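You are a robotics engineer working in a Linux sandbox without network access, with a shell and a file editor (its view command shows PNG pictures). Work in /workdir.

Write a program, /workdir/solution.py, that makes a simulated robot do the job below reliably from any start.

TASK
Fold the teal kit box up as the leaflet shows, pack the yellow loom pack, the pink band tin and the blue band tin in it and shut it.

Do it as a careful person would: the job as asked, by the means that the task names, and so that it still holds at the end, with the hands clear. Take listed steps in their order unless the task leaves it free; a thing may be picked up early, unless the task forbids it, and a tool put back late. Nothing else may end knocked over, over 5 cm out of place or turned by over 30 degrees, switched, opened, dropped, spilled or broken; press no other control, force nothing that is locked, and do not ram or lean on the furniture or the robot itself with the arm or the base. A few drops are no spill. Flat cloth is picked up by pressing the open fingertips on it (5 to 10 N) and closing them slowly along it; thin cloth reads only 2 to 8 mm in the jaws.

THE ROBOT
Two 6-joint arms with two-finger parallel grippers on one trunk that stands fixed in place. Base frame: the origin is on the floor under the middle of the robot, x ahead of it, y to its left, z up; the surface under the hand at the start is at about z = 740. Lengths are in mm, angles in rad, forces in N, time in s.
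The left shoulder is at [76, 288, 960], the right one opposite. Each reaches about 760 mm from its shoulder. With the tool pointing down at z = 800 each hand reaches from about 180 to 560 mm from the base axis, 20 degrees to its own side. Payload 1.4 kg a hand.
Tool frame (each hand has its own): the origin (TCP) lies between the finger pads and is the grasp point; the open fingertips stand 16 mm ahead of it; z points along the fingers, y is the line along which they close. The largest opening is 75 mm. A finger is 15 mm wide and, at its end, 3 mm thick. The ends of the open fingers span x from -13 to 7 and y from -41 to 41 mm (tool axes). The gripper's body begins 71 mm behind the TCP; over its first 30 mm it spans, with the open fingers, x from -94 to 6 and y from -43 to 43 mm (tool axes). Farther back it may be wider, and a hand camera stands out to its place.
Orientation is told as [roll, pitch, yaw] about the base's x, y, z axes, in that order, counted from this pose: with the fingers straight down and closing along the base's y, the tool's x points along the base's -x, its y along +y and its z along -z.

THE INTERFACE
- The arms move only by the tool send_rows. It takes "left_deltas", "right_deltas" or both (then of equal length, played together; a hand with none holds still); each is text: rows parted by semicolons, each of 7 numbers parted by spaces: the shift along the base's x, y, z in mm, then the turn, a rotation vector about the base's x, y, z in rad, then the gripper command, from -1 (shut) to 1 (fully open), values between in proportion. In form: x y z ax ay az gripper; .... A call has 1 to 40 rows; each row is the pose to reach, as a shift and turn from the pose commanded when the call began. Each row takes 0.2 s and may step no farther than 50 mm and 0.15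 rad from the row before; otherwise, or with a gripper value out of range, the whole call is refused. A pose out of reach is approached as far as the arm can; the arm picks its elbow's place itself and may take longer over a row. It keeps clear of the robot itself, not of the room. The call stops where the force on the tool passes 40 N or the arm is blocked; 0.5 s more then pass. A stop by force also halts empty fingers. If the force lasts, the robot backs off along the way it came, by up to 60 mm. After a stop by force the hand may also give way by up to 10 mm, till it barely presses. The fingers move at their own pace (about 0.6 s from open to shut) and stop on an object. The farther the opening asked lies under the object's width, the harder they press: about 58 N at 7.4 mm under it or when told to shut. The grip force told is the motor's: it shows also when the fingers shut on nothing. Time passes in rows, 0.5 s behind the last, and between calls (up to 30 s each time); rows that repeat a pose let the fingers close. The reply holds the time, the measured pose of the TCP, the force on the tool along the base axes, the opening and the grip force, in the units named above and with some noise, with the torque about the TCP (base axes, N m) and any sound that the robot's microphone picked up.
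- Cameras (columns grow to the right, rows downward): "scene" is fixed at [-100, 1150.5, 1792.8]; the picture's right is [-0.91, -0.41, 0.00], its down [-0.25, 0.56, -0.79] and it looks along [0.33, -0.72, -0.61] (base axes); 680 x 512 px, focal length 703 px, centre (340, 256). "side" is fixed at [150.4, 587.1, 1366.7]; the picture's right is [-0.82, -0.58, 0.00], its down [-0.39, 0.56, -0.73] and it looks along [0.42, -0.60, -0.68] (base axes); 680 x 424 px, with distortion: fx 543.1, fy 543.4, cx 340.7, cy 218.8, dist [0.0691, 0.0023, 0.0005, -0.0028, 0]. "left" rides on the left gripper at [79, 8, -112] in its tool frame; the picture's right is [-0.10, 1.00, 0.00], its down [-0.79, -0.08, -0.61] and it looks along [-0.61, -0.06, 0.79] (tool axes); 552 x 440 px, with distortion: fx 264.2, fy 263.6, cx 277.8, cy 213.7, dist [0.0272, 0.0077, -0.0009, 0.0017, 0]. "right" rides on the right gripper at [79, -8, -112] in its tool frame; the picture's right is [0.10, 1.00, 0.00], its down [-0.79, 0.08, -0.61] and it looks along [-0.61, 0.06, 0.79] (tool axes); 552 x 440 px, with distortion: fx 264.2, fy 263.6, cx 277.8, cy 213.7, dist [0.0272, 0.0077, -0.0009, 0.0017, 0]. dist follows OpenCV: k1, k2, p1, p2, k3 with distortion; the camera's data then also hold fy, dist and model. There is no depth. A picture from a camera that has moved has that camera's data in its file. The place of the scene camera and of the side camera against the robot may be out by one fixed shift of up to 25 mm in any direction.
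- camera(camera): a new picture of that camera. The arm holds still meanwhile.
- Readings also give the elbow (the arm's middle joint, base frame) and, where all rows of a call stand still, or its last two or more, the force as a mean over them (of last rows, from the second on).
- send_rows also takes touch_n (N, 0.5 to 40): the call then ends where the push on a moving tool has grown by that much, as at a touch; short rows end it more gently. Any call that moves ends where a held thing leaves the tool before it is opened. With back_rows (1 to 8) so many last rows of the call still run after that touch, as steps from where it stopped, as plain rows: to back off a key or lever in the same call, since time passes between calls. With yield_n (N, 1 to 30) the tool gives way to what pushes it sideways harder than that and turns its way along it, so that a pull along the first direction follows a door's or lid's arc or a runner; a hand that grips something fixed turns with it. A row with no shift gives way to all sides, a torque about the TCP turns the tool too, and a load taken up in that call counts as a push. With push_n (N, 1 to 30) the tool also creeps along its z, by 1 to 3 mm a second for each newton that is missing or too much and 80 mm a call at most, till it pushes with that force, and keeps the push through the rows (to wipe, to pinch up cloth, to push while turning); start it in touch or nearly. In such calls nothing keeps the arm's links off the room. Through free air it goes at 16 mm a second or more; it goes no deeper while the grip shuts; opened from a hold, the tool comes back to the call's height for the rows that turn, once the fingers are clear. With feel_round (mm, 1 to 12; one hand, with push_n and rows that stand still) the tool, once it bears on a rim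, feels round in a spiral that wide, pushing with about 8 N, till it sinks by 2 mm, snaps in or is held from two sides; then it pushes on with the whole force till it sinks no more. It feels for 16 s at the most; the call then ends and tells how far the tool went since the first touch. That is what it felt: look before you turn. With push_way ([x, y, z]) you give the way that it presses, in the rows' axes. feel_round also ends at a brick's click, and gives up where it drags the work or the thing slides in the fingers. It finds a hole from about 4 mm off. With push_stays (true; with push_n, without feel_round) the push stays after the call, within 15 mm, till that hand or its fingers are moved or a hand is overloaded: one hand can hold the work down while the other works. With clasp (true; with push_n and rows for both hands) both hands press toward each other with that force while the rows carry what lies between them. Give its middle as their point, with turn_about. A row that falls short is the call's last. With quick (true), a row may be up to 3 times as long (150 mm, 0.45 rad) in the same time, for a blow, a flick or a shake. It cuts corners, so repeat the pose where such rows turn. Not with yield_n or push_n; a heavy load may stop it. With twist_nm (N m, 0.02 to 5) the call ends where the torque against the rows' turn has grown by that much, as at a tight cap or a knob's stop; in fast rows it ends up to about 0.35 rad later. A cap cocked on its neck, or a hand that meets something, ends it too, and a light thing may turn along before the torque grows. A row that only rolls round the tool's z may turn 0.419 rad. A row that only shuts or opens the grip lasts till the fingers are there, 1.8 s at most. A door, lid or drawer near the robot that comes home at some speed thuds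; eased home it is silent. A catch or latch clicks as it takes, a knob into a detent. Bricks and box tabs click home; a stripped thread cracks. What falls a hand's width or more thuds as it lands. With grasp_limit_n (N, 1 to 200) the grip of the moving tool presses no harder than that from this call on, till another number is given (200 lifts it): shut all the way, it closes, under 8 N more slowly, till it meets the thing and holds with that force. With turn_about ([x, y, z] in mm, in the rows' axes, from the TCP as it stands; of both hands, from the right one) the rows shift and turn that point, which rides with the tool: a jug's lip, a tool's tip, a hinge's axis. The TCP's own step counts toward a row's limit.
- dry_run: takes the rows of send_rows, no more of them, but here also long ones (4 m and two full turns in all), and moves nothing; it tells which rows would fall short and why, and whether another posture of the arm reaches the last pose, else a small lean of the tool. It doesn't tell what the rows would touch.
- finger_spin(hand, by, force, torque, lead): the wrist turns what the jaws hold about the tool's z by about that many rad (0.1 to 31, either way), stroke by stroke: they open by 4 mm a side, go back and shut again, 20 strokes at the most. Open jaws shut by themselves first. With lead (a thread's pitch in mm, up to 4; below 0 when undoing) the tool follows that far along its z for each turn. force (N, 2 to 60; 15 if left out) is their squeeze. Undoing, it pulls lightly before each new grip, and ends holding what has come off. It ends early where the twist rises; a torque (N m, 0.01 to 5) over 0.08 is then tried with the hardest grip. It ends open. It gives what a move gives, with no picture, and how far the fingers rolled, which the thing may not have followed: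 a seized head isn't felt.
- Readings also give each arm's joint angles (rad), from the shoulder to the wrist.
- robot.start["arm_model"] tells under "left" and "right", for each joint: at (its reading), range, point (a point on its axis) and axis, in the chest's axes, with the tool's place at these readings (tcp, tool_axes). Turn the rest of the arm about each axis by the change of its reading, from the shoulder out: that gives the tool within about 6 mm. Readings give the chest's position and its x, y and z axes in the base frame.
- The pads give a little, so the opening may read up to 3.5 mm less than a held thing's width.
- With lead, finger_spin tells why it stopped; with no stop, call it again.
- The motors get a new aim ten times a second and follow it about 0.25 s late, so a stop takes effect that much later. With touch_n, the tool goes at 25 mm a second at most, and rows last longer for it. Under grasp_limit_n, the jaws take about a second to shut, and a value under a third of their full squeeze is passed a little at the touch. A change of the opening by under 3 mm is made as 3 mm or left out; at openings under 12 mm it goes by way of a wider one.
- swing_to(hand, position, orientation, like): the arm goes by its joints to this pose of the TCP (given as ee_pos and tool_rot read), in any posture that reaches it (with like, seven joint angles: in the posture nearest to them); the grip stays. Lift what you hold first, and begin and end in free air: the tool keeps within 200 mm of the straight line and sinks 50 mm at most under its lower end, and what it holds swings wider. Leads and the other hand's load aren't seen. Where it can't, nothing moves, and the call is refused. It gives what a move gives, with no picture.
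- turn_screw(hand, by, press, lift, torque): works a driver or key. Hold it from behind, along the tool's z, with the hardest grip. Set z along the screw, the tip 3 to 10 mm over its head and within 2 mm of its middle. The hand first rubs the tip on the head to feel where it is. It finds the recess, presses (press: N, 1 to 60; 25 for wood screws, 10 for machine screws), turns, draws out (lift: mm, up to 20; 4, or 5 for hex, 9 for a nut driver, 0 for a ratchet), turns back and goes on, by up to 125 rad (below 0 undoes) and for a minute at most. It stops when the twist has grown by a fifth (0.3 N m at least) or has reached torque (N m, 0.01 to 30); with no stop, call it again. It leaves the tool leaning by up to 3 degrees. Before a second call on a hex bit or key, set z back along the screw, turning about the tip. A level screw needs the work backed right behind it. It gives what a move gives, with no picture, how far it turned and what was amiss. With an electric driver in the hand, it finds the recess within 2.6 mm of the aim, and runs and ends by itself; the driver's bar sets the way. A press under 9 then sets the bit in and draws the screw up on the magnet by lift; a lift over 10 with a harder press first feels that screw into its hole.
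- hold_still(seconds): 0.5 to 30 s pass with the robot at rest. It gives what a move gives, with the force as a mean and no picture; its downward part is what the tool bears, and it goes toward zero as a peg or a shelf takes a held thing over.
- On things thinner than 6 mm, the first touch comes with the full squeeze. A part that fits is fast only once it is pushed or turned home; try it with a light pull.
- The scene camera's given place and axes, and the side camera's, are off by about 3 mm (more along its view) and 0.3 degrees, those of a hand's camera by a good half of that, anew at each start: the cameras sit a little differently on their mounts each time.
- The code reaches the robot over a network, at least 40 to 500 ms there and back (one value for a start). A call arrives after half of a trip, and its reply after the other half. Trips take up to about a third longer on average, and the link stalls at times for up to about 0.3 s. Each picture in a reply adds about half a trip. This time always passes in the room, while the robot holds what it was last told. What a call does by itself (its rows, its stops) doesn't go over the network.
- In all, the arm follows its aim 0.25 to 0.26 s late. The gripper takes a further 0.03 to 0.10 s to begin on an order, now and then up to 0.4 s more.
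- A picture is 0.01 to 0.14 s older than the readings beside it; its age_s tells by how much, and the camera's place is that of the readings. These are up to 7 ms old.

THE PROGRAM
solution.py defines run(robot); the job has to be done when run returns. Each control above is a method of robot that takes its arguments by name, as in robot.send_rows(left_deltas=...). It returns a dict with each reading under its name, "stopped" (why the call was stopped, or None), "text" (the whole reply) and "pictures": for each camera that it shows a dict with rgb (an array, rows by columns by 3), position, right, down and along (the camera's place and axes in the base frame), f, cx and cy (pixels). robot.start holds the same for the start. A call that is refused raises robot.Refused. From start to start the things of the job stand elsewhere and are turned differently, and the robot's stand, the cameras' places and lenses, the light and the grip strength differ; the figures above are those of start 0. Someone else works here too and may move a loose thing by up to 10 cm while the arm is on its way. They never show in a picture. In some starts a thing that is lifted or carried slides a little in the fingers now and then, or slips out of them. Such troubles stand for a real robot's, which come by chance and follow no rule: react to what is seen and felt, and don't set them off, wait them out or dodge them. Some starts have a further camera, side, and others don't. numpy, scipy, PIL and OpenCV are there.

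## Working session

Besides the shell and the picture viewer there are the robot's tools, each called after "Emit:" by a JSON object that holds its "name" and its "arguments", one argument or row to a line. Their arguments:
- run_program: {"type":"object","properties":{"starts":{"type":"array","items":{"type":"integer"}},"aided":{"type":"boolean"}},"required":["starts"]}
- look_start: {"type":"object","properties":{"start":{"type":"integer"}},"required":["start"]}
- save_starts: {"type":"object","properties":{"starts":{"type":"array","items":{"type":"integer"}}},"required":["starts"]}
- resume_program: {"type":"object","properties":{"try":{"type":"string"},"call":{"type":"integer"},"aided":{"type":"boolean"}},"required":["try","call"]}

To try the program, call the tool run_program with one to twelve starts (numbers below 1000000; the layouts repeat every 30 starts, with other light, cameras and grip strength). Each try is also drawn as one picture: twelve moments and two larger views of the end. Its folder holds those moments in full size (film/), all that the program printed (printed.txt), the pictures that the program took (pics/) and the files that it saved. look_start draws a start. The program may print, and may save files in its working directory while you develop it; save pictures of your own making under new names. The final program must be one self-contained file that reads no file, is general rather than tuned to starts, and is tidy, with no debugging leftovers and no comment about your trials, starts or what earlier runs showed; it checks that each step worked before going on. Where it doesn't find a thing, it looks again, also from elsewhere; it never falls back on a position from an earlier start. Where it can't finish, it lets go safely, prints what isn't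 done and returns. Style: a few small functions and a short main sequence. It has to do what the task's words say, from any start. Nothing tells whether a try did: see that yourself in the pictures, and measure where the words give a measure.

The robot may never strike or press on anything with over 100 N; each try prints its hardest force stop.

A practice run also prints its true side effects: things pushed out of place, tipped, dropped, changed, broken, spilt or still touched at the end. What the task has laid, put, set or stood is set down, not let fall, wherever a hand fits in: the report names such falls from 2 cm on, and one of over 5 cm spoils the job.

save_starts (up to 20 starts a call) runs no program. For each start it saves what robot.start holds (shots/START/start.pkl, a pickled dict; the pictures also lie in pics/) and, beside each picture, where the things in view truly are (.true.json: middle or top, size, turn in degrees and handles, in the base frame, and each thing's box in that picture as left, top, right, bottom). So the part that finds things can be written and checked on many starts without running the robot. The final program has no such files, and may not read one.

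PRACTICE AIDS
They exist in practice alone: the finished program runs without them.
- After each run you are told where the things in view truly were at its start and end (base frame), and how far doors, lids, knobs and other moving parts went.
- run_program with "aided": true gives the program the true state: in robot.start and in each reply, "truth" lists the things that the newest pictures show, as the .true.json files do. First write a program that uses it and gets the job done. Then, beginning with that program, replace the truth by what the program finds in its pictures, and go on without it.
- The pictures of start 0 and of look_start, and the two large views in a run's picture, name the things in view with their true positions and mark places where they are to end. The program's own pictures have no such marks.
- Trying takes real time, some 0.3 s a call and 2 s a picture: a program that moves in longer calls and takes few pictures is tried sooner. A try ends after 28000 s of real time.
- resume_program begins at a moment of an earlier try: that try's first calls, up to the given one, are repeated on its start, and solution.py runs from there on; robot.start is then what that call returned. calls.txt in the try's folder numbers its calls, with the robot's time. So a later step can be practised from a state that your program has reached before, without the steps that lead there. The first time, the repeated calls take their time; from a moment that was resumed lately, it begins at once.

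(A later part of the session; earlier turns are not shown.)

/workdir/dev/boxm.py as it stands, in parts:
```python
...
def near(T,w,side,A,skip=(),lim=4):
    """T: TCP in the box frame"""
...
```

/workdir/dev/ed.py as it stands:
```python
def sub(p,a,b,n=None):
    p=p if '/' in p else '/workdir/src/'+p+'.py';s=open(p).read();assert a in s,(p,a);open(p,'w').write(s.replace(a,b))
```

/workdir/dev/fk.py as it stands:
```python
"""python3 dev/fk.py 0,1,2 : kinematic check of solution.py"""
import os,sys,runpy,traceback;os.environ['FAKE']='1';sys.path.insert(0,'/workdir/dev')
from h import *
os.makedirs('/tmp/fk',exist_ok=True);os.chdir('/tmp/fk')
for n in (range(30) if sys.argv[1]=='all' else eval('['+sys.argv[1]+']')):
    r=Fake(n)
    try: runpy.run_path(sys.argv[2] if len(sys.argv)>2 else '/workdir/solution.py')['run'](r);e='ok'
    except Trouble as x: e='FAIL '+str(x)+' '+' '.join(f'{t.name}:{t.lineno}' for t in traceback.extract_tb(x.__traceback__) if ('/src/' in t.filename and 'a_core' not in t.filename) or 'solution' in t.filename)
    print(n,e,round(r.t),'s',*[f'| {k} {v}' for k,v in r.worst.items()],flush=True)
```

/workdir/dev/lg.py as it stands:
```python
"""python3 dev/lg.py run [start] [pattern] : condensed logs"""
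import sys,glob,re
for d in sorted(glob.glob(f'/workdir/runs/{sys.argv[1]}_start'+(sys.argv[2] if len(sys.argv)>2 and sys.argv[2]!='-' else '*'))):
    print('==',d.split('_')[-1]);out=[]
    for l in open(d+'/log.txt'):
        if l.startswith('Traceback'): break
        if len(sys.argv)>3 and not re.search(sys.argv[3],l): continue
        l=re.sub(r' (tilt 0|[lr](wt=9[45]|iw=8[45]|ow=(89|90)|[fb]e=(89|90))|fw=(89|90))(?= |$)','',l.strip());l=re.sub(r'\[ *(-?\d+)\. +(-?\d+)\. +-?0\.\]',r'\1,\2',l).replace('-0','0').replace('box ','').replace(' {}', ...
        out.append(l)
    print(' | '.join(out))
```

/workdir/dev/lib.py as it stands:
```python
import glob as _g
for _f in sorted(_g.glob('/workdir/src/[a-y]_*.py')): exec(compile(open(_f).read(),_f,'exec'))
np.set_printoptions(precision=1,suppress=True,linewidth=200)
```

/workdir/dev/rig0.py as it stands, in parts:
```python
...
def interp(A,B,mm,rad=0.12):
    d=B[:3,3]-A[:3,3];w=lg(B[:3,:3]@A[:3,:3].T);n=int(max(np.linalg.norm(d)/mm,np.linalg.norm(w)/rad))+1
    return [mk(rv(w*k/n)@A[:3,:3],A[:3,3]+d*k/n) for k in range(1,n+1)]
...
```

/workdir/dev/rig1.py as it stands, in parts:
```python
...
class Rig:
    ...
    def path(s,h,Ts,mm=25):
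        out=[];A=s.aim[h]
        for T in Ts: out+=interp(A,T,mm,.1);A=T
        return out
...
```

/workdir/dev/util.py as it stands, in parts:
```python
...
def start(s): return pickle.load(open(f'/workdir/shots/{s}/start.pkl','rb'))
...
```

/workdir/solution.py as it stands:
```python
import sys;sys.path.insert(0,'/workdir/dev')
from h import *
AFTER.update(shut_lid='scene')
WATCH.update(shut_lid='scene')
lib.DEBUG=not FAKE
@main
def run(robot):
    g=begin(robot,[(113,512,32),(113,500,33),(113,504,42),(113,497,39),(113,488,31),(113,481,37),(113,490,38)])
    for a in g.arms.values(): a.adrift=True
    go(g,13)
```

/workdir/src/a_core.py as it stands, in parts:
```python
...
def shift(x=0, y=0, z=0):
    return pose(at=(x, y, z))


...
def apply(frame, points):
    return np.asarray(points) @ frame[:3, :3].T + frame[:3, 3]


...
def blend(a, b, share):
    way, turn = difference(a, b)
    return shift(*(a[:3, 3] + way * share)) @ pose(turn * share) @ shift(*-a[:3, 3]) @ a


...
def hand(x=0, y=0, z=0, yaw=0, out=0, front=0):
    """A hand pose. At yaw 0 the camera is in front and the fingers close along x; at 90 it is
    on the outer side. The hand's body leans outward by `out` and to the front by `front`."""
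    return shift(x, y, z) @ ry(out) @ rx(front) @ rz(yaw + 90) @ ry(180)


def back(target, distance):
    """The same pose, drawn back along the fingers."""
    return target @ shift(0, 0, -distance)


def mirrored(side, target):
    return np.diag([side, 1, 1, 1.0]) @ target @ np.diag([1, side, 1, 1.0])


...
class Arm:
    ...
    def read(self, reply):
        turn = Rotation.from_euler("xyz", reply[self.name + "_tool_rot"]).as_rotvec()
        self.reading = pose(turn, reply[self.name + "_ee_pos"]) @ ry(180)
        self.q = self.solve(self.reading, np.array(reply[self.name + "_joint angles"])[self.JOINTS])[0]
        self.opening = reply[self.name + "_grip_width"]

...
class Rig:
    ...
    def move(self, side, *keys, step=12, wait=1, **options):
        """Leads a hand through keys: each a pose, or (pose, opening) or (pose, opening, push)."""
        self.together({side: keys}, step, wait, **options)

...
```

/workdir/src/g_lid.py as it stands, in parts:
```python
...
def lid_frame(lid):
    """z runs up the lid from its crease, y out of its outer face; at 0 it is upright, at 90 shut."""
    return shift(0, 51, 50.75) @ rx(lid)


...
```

View /workdir/runs/118_start33/film.png

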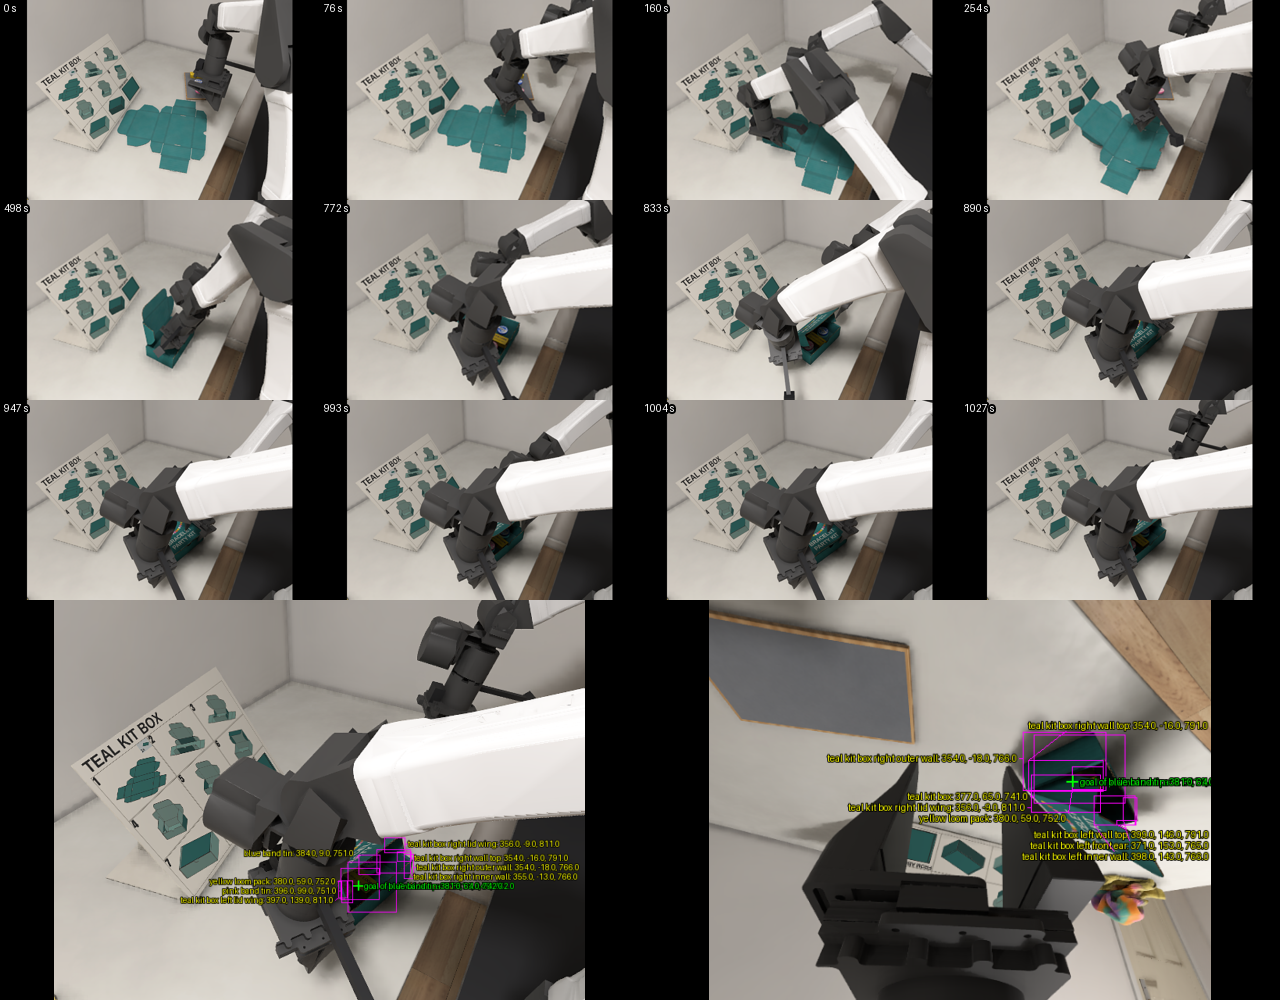

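```bash
cd /workdir; sed -n '/^def shut_lid/,$p' bak/src_112/g_lid.py; sed -n '/^def close/,/^$/p' bak/src_112/y_main.py; ls bak; for r in 114 115 116 117; do ls -d runs/${r}_*; done; cat dev/boxm.py; cat dev/body.py
```

```text
def shut_lid(rig):
    """Draws the lid forward by its tuck flap, leads that behind the front wall and presses the lid home."""
    turned = hand(yaw=90, out=29)

    def draw(lid, tuck, width=32, lean=20, along=27):
        return shift(*apply(tuck_frame(lid, tuck), (32, 1, along))) @ rx(lean) @ shift(0, width / 2 + 1.5) @ turned, width

    def cradle(lid, tuck, depth=25):
        half = (180 - tuck) / 2
        between = lid_frame(lid) @ shift(32, 0, 99.6) @ rx(-half) @ shift(0, 0, -depth * cos(half))
        return between @ rx(max(0, 18 - lid + half)) @ turned, 50 * sin(half) + 3 * cos(half)

    def on_top(lid, width=54, lean=12, force=0):
        return shift(*apply(lid_frame(lid), (32, 1, 73))) @ rx(lean) @ shift(0, -width / 2) @ turned, width, (0, 0, -force)

    start = draw(-62, 70)[0]
    rig.move(RIGHT, (shift(140, -70) @ start, 32, FREE), shift(130) @ start, start, step=25, wait=0)
    rig.move(RIGHT, draw(-44, 72), draw(-30, 78), draw(-15, 83), draw(0, 88), draw(10, 95))
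    rig.move(RIGHT, draw(18, 105), draw(23, 120), draw(25, 135, 26, 18, 30), cradle(32, 130, 27), step=8, wait=2)
    let_go(rig)
    rig.move(RIGHT, cradle(40, 130), cradle(48, 130), cradle(58, 130), step=10)
    rig.move(RIGHT, cradle(66, 125), cradle(71, 120), step=8)
    rig.move(RIGHT, on_top(73, 48, 15), on_top(76), on_top(84), on_top(90, force=3), on_top(90, force=10), step=6)
    if rig.tip(RIGHT)[2, 3] - rig.aim(RIGHT)[2, 3] > 8:
        raise Trouble("the lid does not go down")
    rig.move(RIGHT, on_top(90), on_top(80), on_top(60), shift(z=40) @ on_top(60)[0], wait=0)
    rig.folds["tuck"] = 90
def close(rig):
    if rig.folds["lid"] < 74:
        hold(rig, LEFT)
        carry(rig, spot(398, rig.box[1, 3], 0))
        look(rig, RIGHT)
        rig.move(RIGHT, hand(*READY), step=30, wait=0)
        shut_lid(rig)
    check(rig, LEFT, "lid", 74)

src_101
src_108
src_112
runs/114_start33
runs/115_start40
runs/116_start39
runs/117_start32
import numpy as np,cv2
from kin import *
from scipy.spatial import ConvexHull
def mirror(p): return p+[(-x,y) for x,y in p[::-1]]
# name: parent, hinge point, outward way, outline
PAN={'floor':(None,(0,0),(0,1),mirror([(85.7,-51),(85.7,51)])),
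 'fw':('floor',(0,-51),(0,-1),mirror([(83.3,-51),(83.3,-101.2),(10.5,-101.2),(7.5,-94),(0.1,-91)])),
 'bw':('floor',(0,51),(0,1),mirror([(83.3,51),(83.3,100),(77.2,101)])),
 'l':('bw',(0,101),(0,1),mirror([(77.2,101),(77.2,200.6)])),
 'tf':('l',(0,200.6),(0,1),mirror([(72,200.6),(72,228),(65.6,241.5),(52,245.8)]))}
for c,s in(('l',-1),('r',1)):
    m=lambda p,t=1:[(s*x,t*y) for x,y in p]
    ear=[(83.3,53),(129.8,57),(129.8,84),(105,98.3),(83.3,99.6)]
    PAN[c+'fe']=('fw',(s*83.3,-75),(s,0),m(ear,-1));PAN[c+'be']=('bw',(s*83.3,75),(s,0),m(ear))
    PAN[c+'lw']=('l',(s*77.2,150),(s,0),m([(77.2,103.5),(86,106),(96.4,113),(107.5,127),(118.5,146),(118.5,182),(77.2,196.5)]))
    PAN[c+'ow']=('floor',(s*85.7,0),(s,0),m([(85.7,-52.6),(135.7,-52.6),(135.7,52.6),(85.7,52.6)]))
    PAN[c+'wt']=(c+'ow',(s*135.7,0),(s,0),m([(135.7,-48.8),(140.4,-48.6),(140.4,48.6),(135.7,48.8)]))
    PAN[c+'iw']=(c+'wt',(s*140.4,0),(s,0),m([(140.4,-48.6),(189,-45.7),(189,45.7),(140.4,48.6)]))
def frames(A):
    T={}
    for k,(p,h,n,_) in PAN.items():
        if p is None: T[k]=mk(np.eye(3),[0,0,.75]);continue
        R=rv(np.array([n[1],-n[0],0])*np.radians(A.get(k,0)));h=np.array([*h,0]);T[k]=T[p]@mk(R,h-R@h)
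    return T
def _pts(o):
    o=np.array(o,float);E=[np.linspace(a,b,int(np.linalg.norm(b-a)/2.5)+2) for a,b in zip(o,np.roll(o,-1,0))]
    G=np.stack(np.meshgrid(*[np.arange(a+1,b,3) for a,b in zip(o.min(0),o.max(0))]),-1).reshape(-1,2)
    G=np.array([g for g in G if cv2.pointPolygonTest(o.astype(np.float32),tuple(g),False)>0]).reshape(-1,2);P=np.vstack(E+[G]);return np.c_[P,np.zeros(len(P)),np.ones(len(P))]
PTS={k:_pts(v[3]) for k,v in PAN.items()}
import body
_H={}
def hulls(w,side):
    k=(round(w),side)
    if k not in _H:
        p=body.hand(max(k[0],0),side);p['wrist']=body.cyl((-44,0,-150),(-44,0,-200),38);_H[k]={n:ConvexHull(v).equations for n,v in p.items()}
    return _H[k]
def near(T,w,side,A,skip=(),lim=4):
    """T: TCP in the box frame"""
    out={};F=frames(A);Ti=inv(T)
    for k,P in PTS.items():
        if k in skip: continue
        Q=P@(Ti@F[k]).T
        if np.linalg.norm(Q[:,:3]-[0,0,-80],axis=1).min()>170: continue
        for n,E in hulls(w,side).items():
            d=(Q@E.T).max(1).min()-.75
            if d<lim: out[(k,n)]=d
    return out
import numpy as np,cv2
from kin import *
from util import proj,camT
from scipy.spatial import ConvexHull
def boxp(x,y,z): return np.array([[a,b,c] for a in x for b in y for c in z],float)
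def cyl(a,b,r,n=10):
    a,b=np.array(a,float),np.array(b,float);d=(b-a)/np.linalg.norm(b-a);u=np.cross(d,[.3,.5,.8]);u/=np.linalg.norm(u);v=np.cross(d,u)
    c=r*(np.cos(t:=np.arange(n)*2*np.pi/n)[:,None]*u+np.sin(t)[:,None]*v);return np.vstack([a+c,b+c])
def hand(w,side):
    out={}
    for s in(1,-1):
        F=np.vstack([boxp((-5,6),(0,3),(16,)),boxp((-45,6),(0,22),(-60,)),boxp((-45,6),(0,22),(-71,))]);F[:,1]=(F[:,1]+w/2)*s;out['f%d'%s]=F
    out['palm']=boxp((-94,6),(-43,43),(-71,-101))
    out['motor']=cyl((-44,0,-100),(-44,0,-150),33)
    out['rod']=cyl((-15,0,-112),(80,8*side,-116),7)
    out['cam']=boxp((68,96),(8*side-12,8*side+12),(-128,-104))
    return out
def draw(im,p,C,parts,col):
    for V in parts:
        uv=proj(p,C,V).astype(np.float32);cv2.polylines(im,[(cv2.convexHull(uv)*16).astype(np.int32)],True,col,1,cv2.LINE_AA,4)
def tf(T,V): return V@T[:3,:3].T+T[:3,3]
def line(a,b,r,n): return np.c_[np.linspace(a,b,n),np.linspace(*(r if np.ndim(r) else (r,r)),n)]
def spheres(K,q,w,side):
    T,A,P=K.fk(q,True);S=[]
    for s in(1,-1):
        S+=[line((0,s*(w/2+1.5),13),(-5,s*(w/2+10),-62),(4,11),6),line((-8,s*(w/2+3),0),(-38,s*(w/2+10),-62),(5,11),5)]
    S+=[line((x,-30,-86),(x,30,-86),15,4) for x in(-9,-32,-56,-79)]
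    S+=[line((-44,0,-115),(-44,0,-175),33,3),line((-10,0,-135),(78,8*side,-125),8,6),[[83,8*side,-122,18]]]
    S=np.vstack(S);S[:,:3]=tf(T,S[:,:3]);c=tf(T,np.array([-44,0,-166.]))
    return np.vstack([S,line(c+A[4]*40,c+A[4]*72,36,2),line(P[3]-A[3]*15,P[3]+A[3]*15,38,2),line(P[3],P[2],33,7),line(P[2],P[1],35,7)])
def gap(a,b): return (np.linalg.norm(a[:,None,:3]-b[None,:,:3],axis=2)-a[:,3:]-b[:,3]).min()
def beam(a,x=150,z0=850,z1=900,which=False):
    a=a[:-4];d=np.hypot(np.maximum(a[:,0]-x,0),np.maximum(np.maximum(z0-a[:,2],a[:,2]-z1),0))-a[:,3];d[41:48]+=20
    if which: return d.min(),d.argmin()
    return d.min()
```

```bash
cd /workdir; for s in 31 33 42 37; do echo == $s; sed -n '/#13/,$p' runs/113_start$s/log.txt | cut -c1-200 | head -12; done; echo; for r in 114 115 116 117; do echo == $r; grep -A1 "shut_lid" runs/${r}_*/log.txt | cut -c1-200 | head -24; done
```

```text
== 31
blue 0.68 in box at [51.2  1.2] 88 [488] #13
agreeing 373 {} [493] box [1. 1. 0.] 0 tilt 0 lfe=89 liw=84 llw=92 low=90 lwt=95 rbe=89 rfe=89 riw=89 rlw=92 row=89 rwt=90
agreeing 184 {} [504] box [0. 1. 0.] 0 tilt 0 bw=89 fw=90 lbe=89 lfe=89 liw=84 llw=92 low=90 lwt=95 rfe=89 rlw=92 rwt=90
agreeing 348 {'l': 78} [527] box [1. 1. 0.] 0 tilt 0 bw=91 fw=89 l=88 lbe=90 lfe=89 liw=84 llw=92 low=90 lwt=95 rwt=90 tf=91
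== 33
blue 0.67 in box at [50.   2.2] 88 [500] #13
agreeing 381 {} [505] box [-1.  0.  0.] -1 tilt 0 lfe=89 liw=84 llw=92 low=90 lwt=95 rbe=89 rfe=89 riw=85 rlw=96 row=90 rwt=94
agreeing 197 {} [516] box [-1. -0.  0.] -1 tilt 0 bw=89 fw=90 lbe=89 lfe=89 liw=84 llw=92 low=90 lwt=95 rfe=89 rlw=96 rwt=94
agreeing 313 {'l': 47} [539] box [-1.  1.  0.] 0 tilt 0 bw=91 fw=91 l=50 lbe=90 lfe=90 liw=84 llw=92 low=90 lwt=95 rlw=96 tf=75
Trying to shut the lid: the lid stands at 47 degrees
   at close:93 check:9
agreeing 306 {'l': 47} [550] box [-1.  1.  0.] 0 tilt 0 bw=91 fw=91 l=50 lbe=90 lfe=90 liw=84 llw=92 low=90 lwt=95 rlw=96 tf=75
agreeing 309 {} [563] box [-1.  1.  0.] 0 tilt 0 l=50 lfe=90 liw=84 llw=92 lwt=95 rfe=90 riw=85 rlw=96 row=90 rwt=94 tf=75
agreeing 127 {} [574] box [1. 0. 0.] 0 tilt 0 bw=91 fw=90 l=50 lbe=90 lfe=89 liw=83 llw=94 low=90 lwt=97 rlw=96 tf=73
Trying to shut the lid: the lid does not go down
   at close:92 shut_lid:75
agreeing 328 {'l': 40} [605] box [-0.  1.  0.] 0 tilt 0 bw=91 fw=91 l=54 lbe=90 lfe=90 liw=83 llw=94 low=90 lwt=96 rlw=96 tf=66
== 42
blue 0.57 in box at [52.9  3.1] 89 [504] #13
agreeing 372 {} [509] box [0. 1. 0.] -1 tilt 0 lfe=89 liw=84 llw=91 low=90 lwt=95 rbe=89 rfe=89 riw=87 rlw=93 row=90 rwt=92
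agreeing 171 {} [520] box [ 2. -0.  0.] -1 tilt 0 bw=89 fw=90 lbe=89 lfe=89 liw=85 llw=91 low=90 lwt=94 rfe=89 rlw=93 rwt=92
agreeing 323 {'l': 45} [543] box [1. 2. 0.] 0 tilt 0 bw=91 fw=91 l=49 lbe=90 lfe=89 liw=85 llw=91 low=90 lwt=94 rlw=93 tf=76
Trying to shut the lid: the lid stands at 45 degrees
   at close:93 check:9
agreeing 319 {'l': 45} [554] box [1. 2. 0.] 0 tilt 0 bw=91 fw=91 l=49 lbe=90 lfe=89 liw=85 llw=91 low=90 lwt=94 rlw=93 tf=76
agreeing 312 {} [567] box [1. 2. 0.] 0 tilt 0 l=49 lfe=89 liw=85 llw=91 lwt=94 rfe=89 riw=87 rlw=93 row=90 rwt=92 tf=76
agreeing 97 {} [578] box [18.  9.  2.] 0 tilt 3 bw=91 fw=92 l=49 lbe=89 lfe=89 liw=83 llw=94 low=89 lwt=96 rlw=93 tf=74
agreeing 155 {} [581] box [ 3. -1.  2.] -2 tilt 3 bw=91 fw=91 l=49 lbe=89 lfe=89 liw=83 llw=94 low=89 lwt=96 rlw=93 tf=74
Trying to shut the lid: the lid does not go down
   at close:92 shut_lid:75
== 37
blue 0.6 in box at [49.8  2.1] 88 [481] #13
agreeing 366 {} [486] box [ 1. -1.  0.] -1 tilt 0 lfe=89 liw=84 llw=94 lwt=95 rbe=89 rfe=89 riw=86 rlw=94 row=90 rwt=93
agreeing 270 {} [497] box [2. 0. 0.] 0 tilt 0 bw=89 fw=90 lbe=89 lfe=89 liw=84 llw=94 low=90 lwt=95 rfe=89 rlw=94 rwt=93
agreeing 417 {'l': 81} [520] box [0. 0. 0.] -1 tilt 0 bw=91 fw=89 l=91 lbe=90 lfe=89 liw=84 llw=94 low=90 lwt=95 tf=88

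== 114
== 115
== 116
== 117
[534] shut_lid:71 r aim [ 32.  152.6 130.4] at [ 31.5 151.2 129.8] F [-0.1 -0.   0.1] w 32.1
[535] box [ 0. -1.  0.] 0 tilt 0 bw=90 fw=90 l=-42 lbe=89 lfe=89 liw=84 llw=92 low=90 lwt=96 rlw=96 tf=70
[537] shut_lid:72 r aim [ 32.   23.8 148.8] at [ 29.8  36.9 162. ] F [-0.6 -0.8 -1.8] w 32.0
[538] box [ 0. -1.  0.] 0 tilt 0 bw=91 fw=90 l=11 lbe=89 lfe=89 liw=84 llw=92 low=90 lwt=96 rlw=96 tf=71
[540] shut_lid:73 r aim [ 32.    1.2 110.9] at [ 31.6  -6.1 126.1] F [-4.6  4.7 -9.4] w 23.7
[541] box [ 0. -1.  0.] 0 tilt 0 fw=90 l=48 lbe=89 lfe=89 liw=84 llw=92 low=90 lwt=96 rlw=96 rwt=94 tf=108
[545] shut_lid:75 r aim [ 32.  -21.1  84.5] at [ 36.8 -26.5  75.7] F [ 0.9 -0.6  0.5] w 23.5
[546] box [ 3. 16.  0.] 1 tilt 0 bw=91 fw=90 l=72 llw=92 rbe=89 rfe=89 riw=85 rlw=96 row=90 rwt=94 tf=84
[548] shut_lid:76 r aim [ 32.  -29.5  64. ] at [ 38.  -33.1  56.9] F [-0.1 -0.1 -1. ] w 26.7
[549] box [ 3. 16.  0.] 2 tilt 0 bw=91 fw=90 l=82 llw=92 rbe=90 rfe=89 riw=85 rlw=96 row=90 rwt=94 tf=75
[551] shut_lid:77 r aim [ 32.  -48.4  46.1] at [ 38.  -50.2  48.4] F [ -2.7   1.  -13.5] w 54.0
[552] box [ 3. 16.  0.] 1 tilt 0 bw=92 fw=92 l=87 lfe=90 rbe=90 rfe=90 riw=85 rlw=96 row=90 rwt=94 tf=44
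[554] shut_lid:80 r aim [ 32.  -38.1 122.5] at [ 32.5 -38.  121.4] F [ 0.1 -0.3  0.5] w 54.0
[555] box [ 0. 17.  0.] 1 tilt 0 fw=91 l=52 llw=92 lwt=96 rbe=90 rfe=89 riw=85 rlw=96 row=90 rwt=94 tf=55
```

```bash
cd /workdir; cat > /tmp/ap.py <<'E'
import sys,os;sys.path.insert(0,'/workdir/dev')
from h import *
import itertools
base=dict(fw=90,bw=89,lfe=89,rfe=89,lbe=89,rbe=89,low=90,row=90,lwt=94,rwt=94,liw=85,riw=85,llw=93,rlw=94)
def behind(lid,width,lean,depth=26):
    tip=lid_frame(lid)@shift(32,1,99.6)@rx(max(lean-lid,0))@shift(0,0,-depth)
    return shift(*tip[:3,3])@rx(lean)@hand(0,-width/2,0,90,29)
def clear(T,w,lid,tuck):
    d=boxm.near(T@inv(TIP),w,-1,{**base,'l':lid,'tf':tuck},('floor','fw','lfe','rfe','lbe','rbe','low','lwt','liw','llw'),30)
    k=min(d,key=d.get) if d else None
    return (d[k],k) if d else (30,None)
for lean in (8,15,20):
  res=[]
  for w,depth,off in itertools.product((45,52,60,70),(6,12,18),(10,14,18,22)):
    S=shift(0,off)@behind(-44,w,lean,depth)
    res.append((min(min(clear(back(S,b),w,l,t) for b in (0,20,40)) for l,t in((-52,68),(-44,72),(-37,76))),w,depth,off))
  res.sort(key=lambda r:-r[0][0]);print(lean)
  for r in res[:6]: print('  ',round(r[0][0],1),r[0][1],r[1:])
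E
python3 /tmp/ap.py; grep -h " l=-" runs/113_*/log.txt | grep -o " l=-[0-9]*" | sort | uniq -c;  grep -h " l=-" runs/113_*/log.txt | grep -o " tf=[0-9]*" | sort | uniq -c
```

```text
8
   8.5 ('l', 'f1') (70, 6, 22)
   8.2 ('l', 'f-1') (70, 6, 18)
   7.8 ('l', 'f1') (70, 12, 18)
   6.7 ('l', 'f1') (60, 6, 18)
   6.5 ('l', 'f1') (70, 12, 22)
   5.4 ('l', 'f1') (70, 18, 18)
15
   5.9 ('l', 'f1') (70, 6, 18)
   5.5 ('l', 'f-1') (70, 6, 14)
   5.0 ('l', 'f1') (70, 12, 14)
   4.6 ('l', 'f1') (60, 6, 14)
   4.5 ('l', 'f1') (70, 6, 22)
   3.6 ('l', 'f1') (70, 12, 18)
20
   2.4 ('tf', 'f-1') (70, 6, 14)
   2.2 ('l', 'f1') (70, 6, 18)
   1.1 ('l', 'f1') (60, 6, 14)
   1.0 ('l', 'f1') (70, 6, 22)
   0.9 ('l', 'f1') (70, 12, 14)
   -0.2 ('l', 'f1') (60, 6, 18)
      4  l=-3
      4  l=-4
     19  l=-42
     28  l=-43
     26  l=-44
      3  l=-5
      2  l=-6
      5  l=-7
     16  tf=70
     41  tf=71
      9  tf=72
```

```bash
cd /workdir; cat > /tmp/e.py <<'E'
import sys;sys.path.insert(0,'/workdir/dev')
from ed import sub
sub('g_lid','''        tip = lid_frame(lid) @ shift(32, 1, 99.6) @ rx(max(lean - lid, 0)) @ shift(0, 0, -26)
''','''        depth = np.interp(lid, (-44, 0), (9, 26))
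        tip = lid_frame(lid) @ shift(32, 1, 99.6) @ rx(max(lean - lid, 0)) @ shift(0, 0, -depth)
''')
sub('g_lid','''        start = behind(-60, 70, 20, 0)
        rig.move(RIGHT, (shift(140, -70, 20) @ start[0], 70, FREE), shift(130, 0, 10) @ start[0], start, step=25, wait=0)
        rig.move(RIGHT, *[behind(lid, 70, 20, 1.5) for lid in range(-45, 31, 15)], behind(40, 70, 14), behind(48, 70, 0))
''','''        start = shift(0, 18) @ behind(-44, 70, 12)[0]
        rig.move(RIGHT, (shift(140, -60, 45) @ start, 70, FREE), shift(110, 0, 45) @ start, back(start, 50), start, step=20)
        rig.move(RIGHT, *[behind(lid, 70, 15, 1.5) for lid in range(-44, 32, 15)], behind(40, 70, 10), behind(48, 70, 0))
''')
E
python3 /tmp/e.py; cat > /tmp/ap2.py <<'E'
exec(open('/tmp/ap.py').read().split('for lean in')[0])
b=lambda l,lean:behind(l,70,lean,np.interp(l,(-44,0),(9,26)))
S=shift(0,18)@b(-44,12)
K=[hand(*READY),shift(140,-60,45)@S,shift(110,0,45)@S,back(S,50),S]
for A,B in zip(K,K[1:]): print([ (round(c[0]),c[1]) for c in [clear(blend(A,B,t),70,-44,71) for t in (.33,.66,1)]])
for l,lean in [(l,15) for l in range(-44,32,15)]+[(40,10),(48,0)]:
    d=boxm.near(b(l,lean)@inv(TIP),70,-1,{**base,'l':l,'tf':71},('floor',),14);print(l,b(l,lean)[:3,3],{k:round(v) for k,v in d.items()})
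E
python3 /tmp/ap2.py;  python3 dev/fk.py 32,33,42,39,31,37,38
```

```text
[(30, None), (30, None), (30, None)]
[(30, None), (30, None), (30, None)]
[(30, None), (12, ('rlw', 'f1')), (13, ('rlw', 'f1'))]
[(13, ('rlw', 'f1')), (13, ('rlw', 'f1')), (10, ('l', 'f1'))]
-44 [ 32.   89.4 103.9] {('l', 'f-1'): -2, ('tf', 'f-1'): -2}
-29 [ 32.   70.2 114. ] {('l', 'f-1'): -2, ('tf', 'f-1'): -2}
-14 [ 32.   47.6 118.2] {('l', 'f-1'): -2, ('tf', 'f-1'): -2}
1 [ 32.   23.2 116.2] {('l', 'f-1'): -2, ('tf', 'f-1'): -2}
16 [ 32.   -2.1 112.7] {('l', 'f-1'): -2, ('tf', 'f-1'): -2}
31 [ 32.  -19.9 105.3] {('l', 'f-1'): -1, ('tf', 'f-1'): 5}
40 [ 32.  -30.  101.7] {('l', 'f-1'): -2, ('tf', 'f1'): 13, ('tf', 'f-1'): 11}
48 [ 32.  -38.  100.7] {('l', 'f-1'): -2, ('tf', 'f1'): 11}
32 ok 60 s | shut_lid:76r beam29
33 ok 60 s | shut_lid:76r beam33
42 ok 60 s
39 ok 60 s
31 ok 60 s
37 ok 60 s
38 ok 60 s | shut_lid:76r beam32
```

Emit:
{"name": "resume_program", "arguments": {
  "try": "113_start33",
  "call": 500,
  "aided": true
}}

```text
start 33: the program ran to its end; ended at 1012 s after 163 calls; force stops 0; side effects: none; picture: runs/119_start33/film.png
truly, at the start (base frame, mm): teal kit box middle [405.0, -4.0, 741.0], turned -71.0 degrees; yellow loom pack middle [502.0, -392.0, 758.0], turned -152.0 degrees; teal kit box inside top [409.0, -3.0, 742.0], turned -71.0 degrees; pink band tin middle [431.0, -260.0, 757.0], turned -152.0 degrees; blue band tin middle [466.0, -326.0, 757.0], turned -152.0 degrees; teal kit box front wall middle [333.0, -28.0, 741.0], turned to 0.0 degrees (shut 90.0, open 0.0); teal kit box left front ear middle [300.0, 72.0, 741.0], turned to -0.0 degrees (shut 90.0, open 0.0); teal kit box left outer wall middle [369.0, 101.0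, 741.0], turned to -0.0 degrees (shut 90.0, open 0.0); teal kit box left wall top middle [360.0, 127.0, 741.0], turned to -0.0 degrees (shut 90.0, open 0.0); teal kit box right front ear middle [368.0, -127.0, 741.0], turned to -0.0 degrees (shut 90.0, open 0.0); teal kit box left inner wall middle [352.0, 152.0, 741.0], turned to -0.0 degrees (shut 90.0, open 0.0); teal kit box left back ear middle [441.0, 120.0, 741.0], turned to 0.0 degrees (shut 90.0, open 0.0); teal kit box right outer wall middle [440.0, -109.0, 741.0], turned to -0.0 degrees (shut 90.0, open 0.0); teal kit box back wall middle [477.0, 21.0, 741.0], turned to -0.0 degrees (shut 90.0, open 0.0); teal kit box right wall top middle [449.0, -135.0, 741.0], turned to -0.0 degrees (shut 90.0, open 0.0); teal kit box right inner wall middle [458.0, -160.0, 741.0], turned to -0.0 degrees (shut 90.0, open 0.0)
truly, at the end (base frame, mm): teal kit box middle [324.0, 99.0, 741.0], turned -164.0 degrees; yellow loom pack middle [327.0, 93.0, 752.0], turned 108.0 degrees; teal kit box inside top [326.0, 95.0, 742.0], turned -164.0 degrees; pink band tin middle [369.0, 101.0, 751.0], turned -102.0 degrees; blue band tin middle [285.0, 59.0, 751.0], turned -76.0 degrees; teal kit box tuck flap middle [333.0, 67.0, 909.0], turned to 26.5 degrees (shut 90.0, open 0.0); teal kit box front wall middle [310.0, 148.0, 766.0], turned to 89.4 degrees (shut 90.0, open 0.0); teal kit box left lid wing middle [406.0, 92.0, 841.0], turned to 92.1 degrees (shut 90.0, open 0.0); teal kit box left wall top middle [405.0, 122.0, 791.0], turned to 95.1 degrees (shut 90.0, open 0.0); teal kit box lid middle [338.0, 53.0, 841.0], turned to 3.7 degrees (shut 90.0, open 0.0); teal kit box left inner wall middle [402.0, 121.0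, 766.0], turned to 84.1 degrees (shut 90.0, open 0.0); teal kit box left outer wall middle [407.0, 123.0, 766.0], turned to 89.5 degrees (shut 90.0, open 0.0); teal kit box right lid wing middle [260.0, 49.0, 841.0], turned to 95.4 degrees (shut 90.0, open 0.0); teal kit box right wall top middle [244.0, 76.0, 791.0], turned to 94.3 degrees (shut 90.0, open 0.0); party goods board middle [467.0, -326.0, 744.0], turned -152.0 degrees; teal kit box right inner wall middle [247.0, 76.0, 766.0], turned to 84.9 degrees (shut 90.0, open 0.0)
truly, parts that move: teal kit box front wall turns from 90 (shut) to 0 (open) degrees: 0 at the start, 0 to 90.7 on the way, 89.4 at the end; teal kit box left front ear turns from 90 (shut) to 0 (open) degrees: -0 at the start, -0 to 89.4 on the way, 89.4 at the end; teal kit box left outer wall turns from 90 (shut) to 0 (open) degrees: -0 at the start, -0 to 89.5 on the way, 89.5 at the end; teal kit box left wall top turns from 90 (shut) to 0 (open) degrees: -0 at the start, -0 to 95.2 on the way, 95.1 at the end; teal kit box right front ear turns from 90 (shut) to 0 (open) degrees: -0 at the start, -0 to 89.4 on the way, 89.4 at the end; teal kit box left inner wall turns from 90 (shut) to 0 (open) degrees: -0 at the start, -0 to 84.1 on the way, 84.1 at the end; teal kit box left back ear turns from 90 (shut) to 0 (open) degrees: 0 at the start, 0 to 0 on the way, 0 at the end; teal kit box right outer wall turns from 90 (shut) to 0 (open) degrees: -0 at the start, -0 to 89.5 on the way, 89.5 at the end
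finished
Trying to shut the lid: the lid does not go down
at close:88 shut_lid:79
Trying to shut the lid: stopped in row 18 (right hand): the arm was blocked; the commanded pose is now the measured one
at close:88 shut_lid:70
```

```bash
cd /workdir; d=$(ls -d runs/* | tail -1); echo $d; python3 dev/lg.py $(basename $d | cut -d_ -f1) | cut -c1-2600
```

```text
runs/119_start33
== start33
[500] #13 | agreeing 382 [506] -1,0 -1 llw=92 rlw=96 | agreeing 196 [518] -1,0 -1 bw=89 llw=92 rlw=96 | [520] > shut_lid | [522] shut_lid:69 r aim [ 32.  106.5 105.6] at [ 31.4 106.1 106.1] F [ 0.  0.1 0.1] w 70.1 | [523] -1,0 -1 bw=89 l=-44 llw=92 rlw=96 tf=72 | [525] shut_lid:70 r aim [ 32.  -38.  100.7] at [ 25.2  -6.9 119.2] F [-1.1 -4.3 -4.3] w 70.5 | [526] -1,-1 -2 l=10 llw=92 rlw=96 tf=72 | [528] shut_lid:74 r aim [ 32.  -14.   96.1] at [ 26.7   8.  113.1] F [ 0.4 -4.7 -1.8] w 42.1 | [529] 0,-3 -3 l=14 llw=92 rlw=96 tf=87 | [533] shut_lid:76 r aim [ 32.  -29.2  63.8] at [ 26.5 -17.6  86.4] F [-3.5  2.9 -8.3] w 42.2 | [534] -1,1 -3 bw=90 l=45 llw=92 rlw=96 tf=77 | [536] shut_lid:77 r aim [ 32.  -49.   46.1] at [ 16.5 -14.9  77.9] F [ -2.2  -1.6 -15.4] w 55.2 | [537] -10,0 -4 bw=91 l=36 llw=92 rlw=96 tf=94 | Trying to shut the lid: the lid does not go down | at close:88 shut_lid:79 | agreeing 362 {l: 8} [552] -1,-1 -1 bw=91 l=10 llw=92 rlw=96 tf=73 | agreeing 427 [565] -2,0 -1 l=10 llw=92 rlw=96 tf=73 | agreeing 203 [576] 0,-6 -2 bw=91 fw=91 l=8 llw=92 rlw=96 tf=73 | [578] > shut_lid | [580] shut_lid:69 r aim [ 32.  106.5 105.6] at [ 31.3 107.4 107. ] F [ 0.1  0.1 0.2] w 70.1 | [581] 0,-6 -2 bw=91 fw=91 l=8 llw=92 rlw=96 tf=73 | ! 583 stopped in row 18 (right hand): the arm was blocked; the commanded pose is now the measured one | Trying to shut the lid: stopped in row 18 (right hand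): the arm was blocked; the commanded pose is now the measured one | at close:88 shut_lid:70 | agreeing 402 {l: 5} [597] 2,-1 -1 bw=90 l=9 llw=92 rlw=96 tf=60 | agreeing 391 [610] -1,0 0 l=9 llw=92 rlw=96 tf=60 | agreeing 210 [622] 0,-2 -1 bw=90 l=8 llw=92 rlw=96 tf=60 | [624] > shut_lid | [626] shut_lid:69 r aim [ 32.  106.5 105.6] at [ 29.5 108.7 107.6] F [ 0.2 0.  0. ] w 69.9 | [627] 0,-2 -1 bw=90 l=8 llw=92 rlw=96 tf=60 | [629] shut_lid:70 r aim [ 32.  -38.  100.7] at [ 27.4  27.7 131.5] F [-1.5 -8.8 -4.2] w 69.0 | [630] 5,-9 -7 bw=90 fw=87 l=29 llw=92 rlw=96 tf=7 | [632] shut_lid:74 r aim [ 32.  -14.   96.1] at [ 26.4  21.9 141.8] F [ -4.5   0.2 -10.2] w 23.3 | [633] [ 4. -8.  2.] -5 tilt 2 bw=91 l=18 llw=92 rlw=96 tf=36 | [637] shut_lid:76 r aim [ 32.  -29.2  63.8] at [ 30.1 -30.8  64.1] F [ 0.2  0.1 -2.2] w 27.0 | [638] -21,-58 -51 bw=92 l=52 llw=92 rlw=96 tf=30 | [640] shut_lid:77 r aim [ 32.  -49.   46.1] at [ 67.8 -84.5   9.9] F [ 0.3  0.2 0.6] w 53.7 | [641] -37,-74 -64 bw=92 l=36 llw=92 rlw=95 tf=30 | [643] shut_lid:80 r aim [ 32.  -38.6 122.8] at [ 33.6 -39.4 120.9] F [0.  0.1  0.5] w 53.7 | [644] -52,-80 -75 bw=91 l=14 llw=92 rlw=95 tf=30 | [645] -52,-80 -7
```

```bash
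cd /workdir; C='[398,90,830.]' R=200 F=1 python3 dev/pm.py 119:33:523 119:33:526 119:33:529 119:33:534 119:33:537 119:33:630; cat > /tmp/ap3.py <<'E'
exec(open('/tmp/ap.py').read().split('for lean in')[0])
for grip in ((47,-51,38,90,48),(52,-51,36,90,48),(60,-51,38,90,55),(55,-51,38,90,60)):
  print(grip)
  T=mirrored(LEFT,hand(*grip))
  for l in (0,10,20,30,40,48):
    print('  ',l,*[{'/'.join(k):round(v) for k,v in boxm.near(T@inv(TIP),1.5,1,{**base,'l':l,'tf':tf},('floor','fw','lfe','low','lwt','liw'),12).items()} for tf in (71,130)])
E
python3 /tmp/ap3.py
```

```text
(47, -51, 38, 90, 48)
   0 {} {}
   10 {'tf/palm': 0, 'llw/palm': 8} {'llw/palm': 8}
   20 {'tf/palm': -3, 'llw/palm': 7} {'llw/palm': 7}
   30 {'l/palm': 11, 'tf/f1': 8, 'tf/palm': 2, 'llw/f1': 7, 'llw/palm': 6} {'l/palm': 11, 'tf/palm': 7, 'llw/f1': 7, 'llw/palm': 6}
   40 {'l/palm': 3, 'tf/f1': -1, 'tf/f-1': 4, 'tf/palm': 7, 'llw/f1': 1, 'llw/palm': 6} {'l/palm': 3, 'tf/palm': 7, 'llw/f1': 1, 'llw/palm': 6}
   48 {'l/f1': 6, 'l/palm': 10, 'tf/f1': -5, 'tf/f-1': -2, 'llw/f1': -1, 'llw/palm': 12} {'l/f1': 6, 'l/palm': 10, 'tf/f1': 7, 'llw/f1': -1, 'llw/palm': 12}
(52, -51, 36, 90, 48)
   0 {} {}
   10 {'tf/palm': 1, 'llw/palm': 9} {'llw/palm': 9}
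   20 {'tf/palm': -1, 'llw/palm': 9} {'llw/palm': 9}
   30 {'l/palm': 11, 'tf/palm': 4, 'llw/f1': 7, 'llw/palm': 7} {'l/palm': 11, 'tf/palm': 8, 'llw/f1': 7, 'llw/palm': 7}
   40 {'l/palm': 6, 'tf/f1': 5, 'tf/f-1': 8, 'tf/palm': 10, 'llw/f1': 2, 'llw/palm': 8} {'l/palm': 6, 'tf/palm': 10, 'llw/f1': 2, 'llw/palm': 8}
   48 {'l/f1': 7, 'tf/f1': 0, 'tf/f-1': 2, 'llw/f1': 0} {'l/f1': 7, 'tf/f1': 7, 'llw/f1': 0}
(60, -51, 38, 90, 55)
   0 {} {}
   10 {'tf/palm': 12} {}
   20 {} {}
   30 {'llw/f1': 11} {'llw/f1': 11}
   40 {'llw/f1': 5} {'llw/f1': 5}
   48 {'llw/f1': 2} {'llw/f1': 2}
(55, -51, 38, 90, 60)
   0 {} {}
   10 {} {}
   20 {} {}
   30 {'llw/f1': 12} {'llw/f1': 12}
   40 {'llw/f1': 4} {'llw/f1': 4}
   48 {'llw/f1': 2} {'llw/f1': 2}
```

View /workdir/pics/a.png

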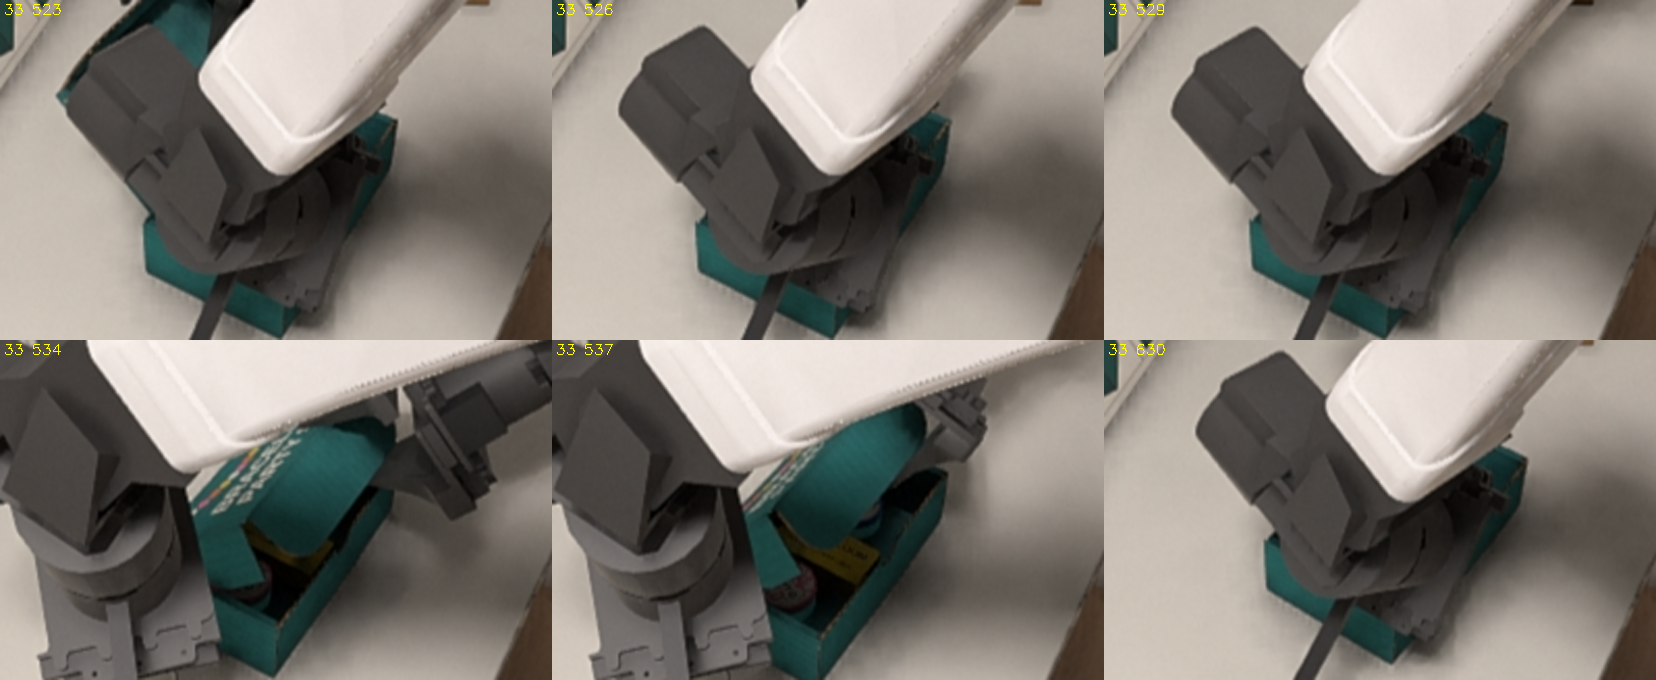

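```bash
cd /workdir; cat > /tmp/ap4.py <<'E'
exec(open('/tmp/ap.py').read().split('for lean in')[0])
def score(T,w,lids,skip):
    r={}
    for l in lids:
        for k,v in boxm.near(T@inv(TIP),w,1,{**base,'l':l,'tf':71},skip,20).items(): r[k[0]]=min(r.get(k[0],99),round(v))
    low=min(apply(T@inv(TIP),V)[:,2].min() for n,V in body.hand(w,1).items())
    return r,round(low)
print('front wall grips')
for x,z,out in ((47,38,48),(44,38,54),(47,40,54),(42,38,58),(46,41,58),(50,42,56),(52,42,52),(44,41,62)):
    T=mirrored(LEFT,hand(x,-51,z,90,out));print(x,z,out,score(T,1.5,(5,10,15,20,25,30,35,40),('floor','fw','lfe','low','liw')),score(T,1.5,(48,),('floor','fw','lfe','low','liw','lwt'))[0])
print('side wall grips')
for y,z,out,front in ((-35,34,0,30),(-35,34,0,40),(-38,36,0,45),(-30,34,0,45)):
    T=mirrored(LEFT,hand(83.3,y,z,0,out,front));print(y,z,out,front,score(T,5.7,(5,10,15,20,25,30,35,40),('floor','lfe','low','liw','lwt')),score(T,5.7,(48,),('floor','fw','lfe','low','liw','lwt'))[0])
E
python3 /tmp/ap4.py
```

```text
front wall grips
47 38 48 ({'tf': -3, 'llw': 1, 'lwt': 7, 'l': 3}, 34) {'l': 6, 'tf': -5, 'llw': -1}
44 38 54 ({'tf': 1, 'llw': 1, 'lwt': 5, 'l': 3}, 31) {'l': 6, 'tf': 0, 'llw': -1}
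47 40 54 ({'tf': 3, 'llw': 2, 'lwt': 5, 'l': 7}, 33) {'l': 7, 'tf': 1, 'llw': 0}
42 38 58 ({'tf': 3, 'llw': 1, 'lwt': 3, 'l': 6}, 20) {'l': 7, 'tf': 3, 'llw': -1}
46 41 58 ({'tf': 7, 'llw': 3, 'lwt': 4, 'l': 11}, 23) {'l': 8, 'tf': 5, 'llw': 0}
50 42 56 ({'tf': 8, 'llw': 3, 'lwt': 4, 'l': 11}, 30) {'l': 9, 'tf': 6, 'llw': 1}
52 42 52 ({'tf': 5, 'llw': 3, 'lwt': 4, 'l': 10}, 37) {'l': 8, 'tf': 3, 'llw': 1}
44 41 62 ({'tf': 10, 'llw': 3, 'lwt': 2, 'l': 11}, 13) {'l': 11, 'tf': 8, 'llw': 0}
side wall grips
-35 34 0 30 ({'fw': -1, 'tf': -10, 'l': 16, 'llw': 1}, 31) {'l': 12, 'tf': -10, 'llw': -4}
-35 34 0 40 ({'fw': -5, 'tf': -3, 'llw': 10}, 30) {'tf': -7, 'llw': 3}
-38 36 0 45 ({'fw': -4, 'tf': 4, 'llw': 17}, 32) {'tf': -4, 'llw': 9}
-30 34 0 45 ({'fw': -4, 'tf': -1, 'llw': 10}, 30) {'tf': -7, 'llw': 2}
```

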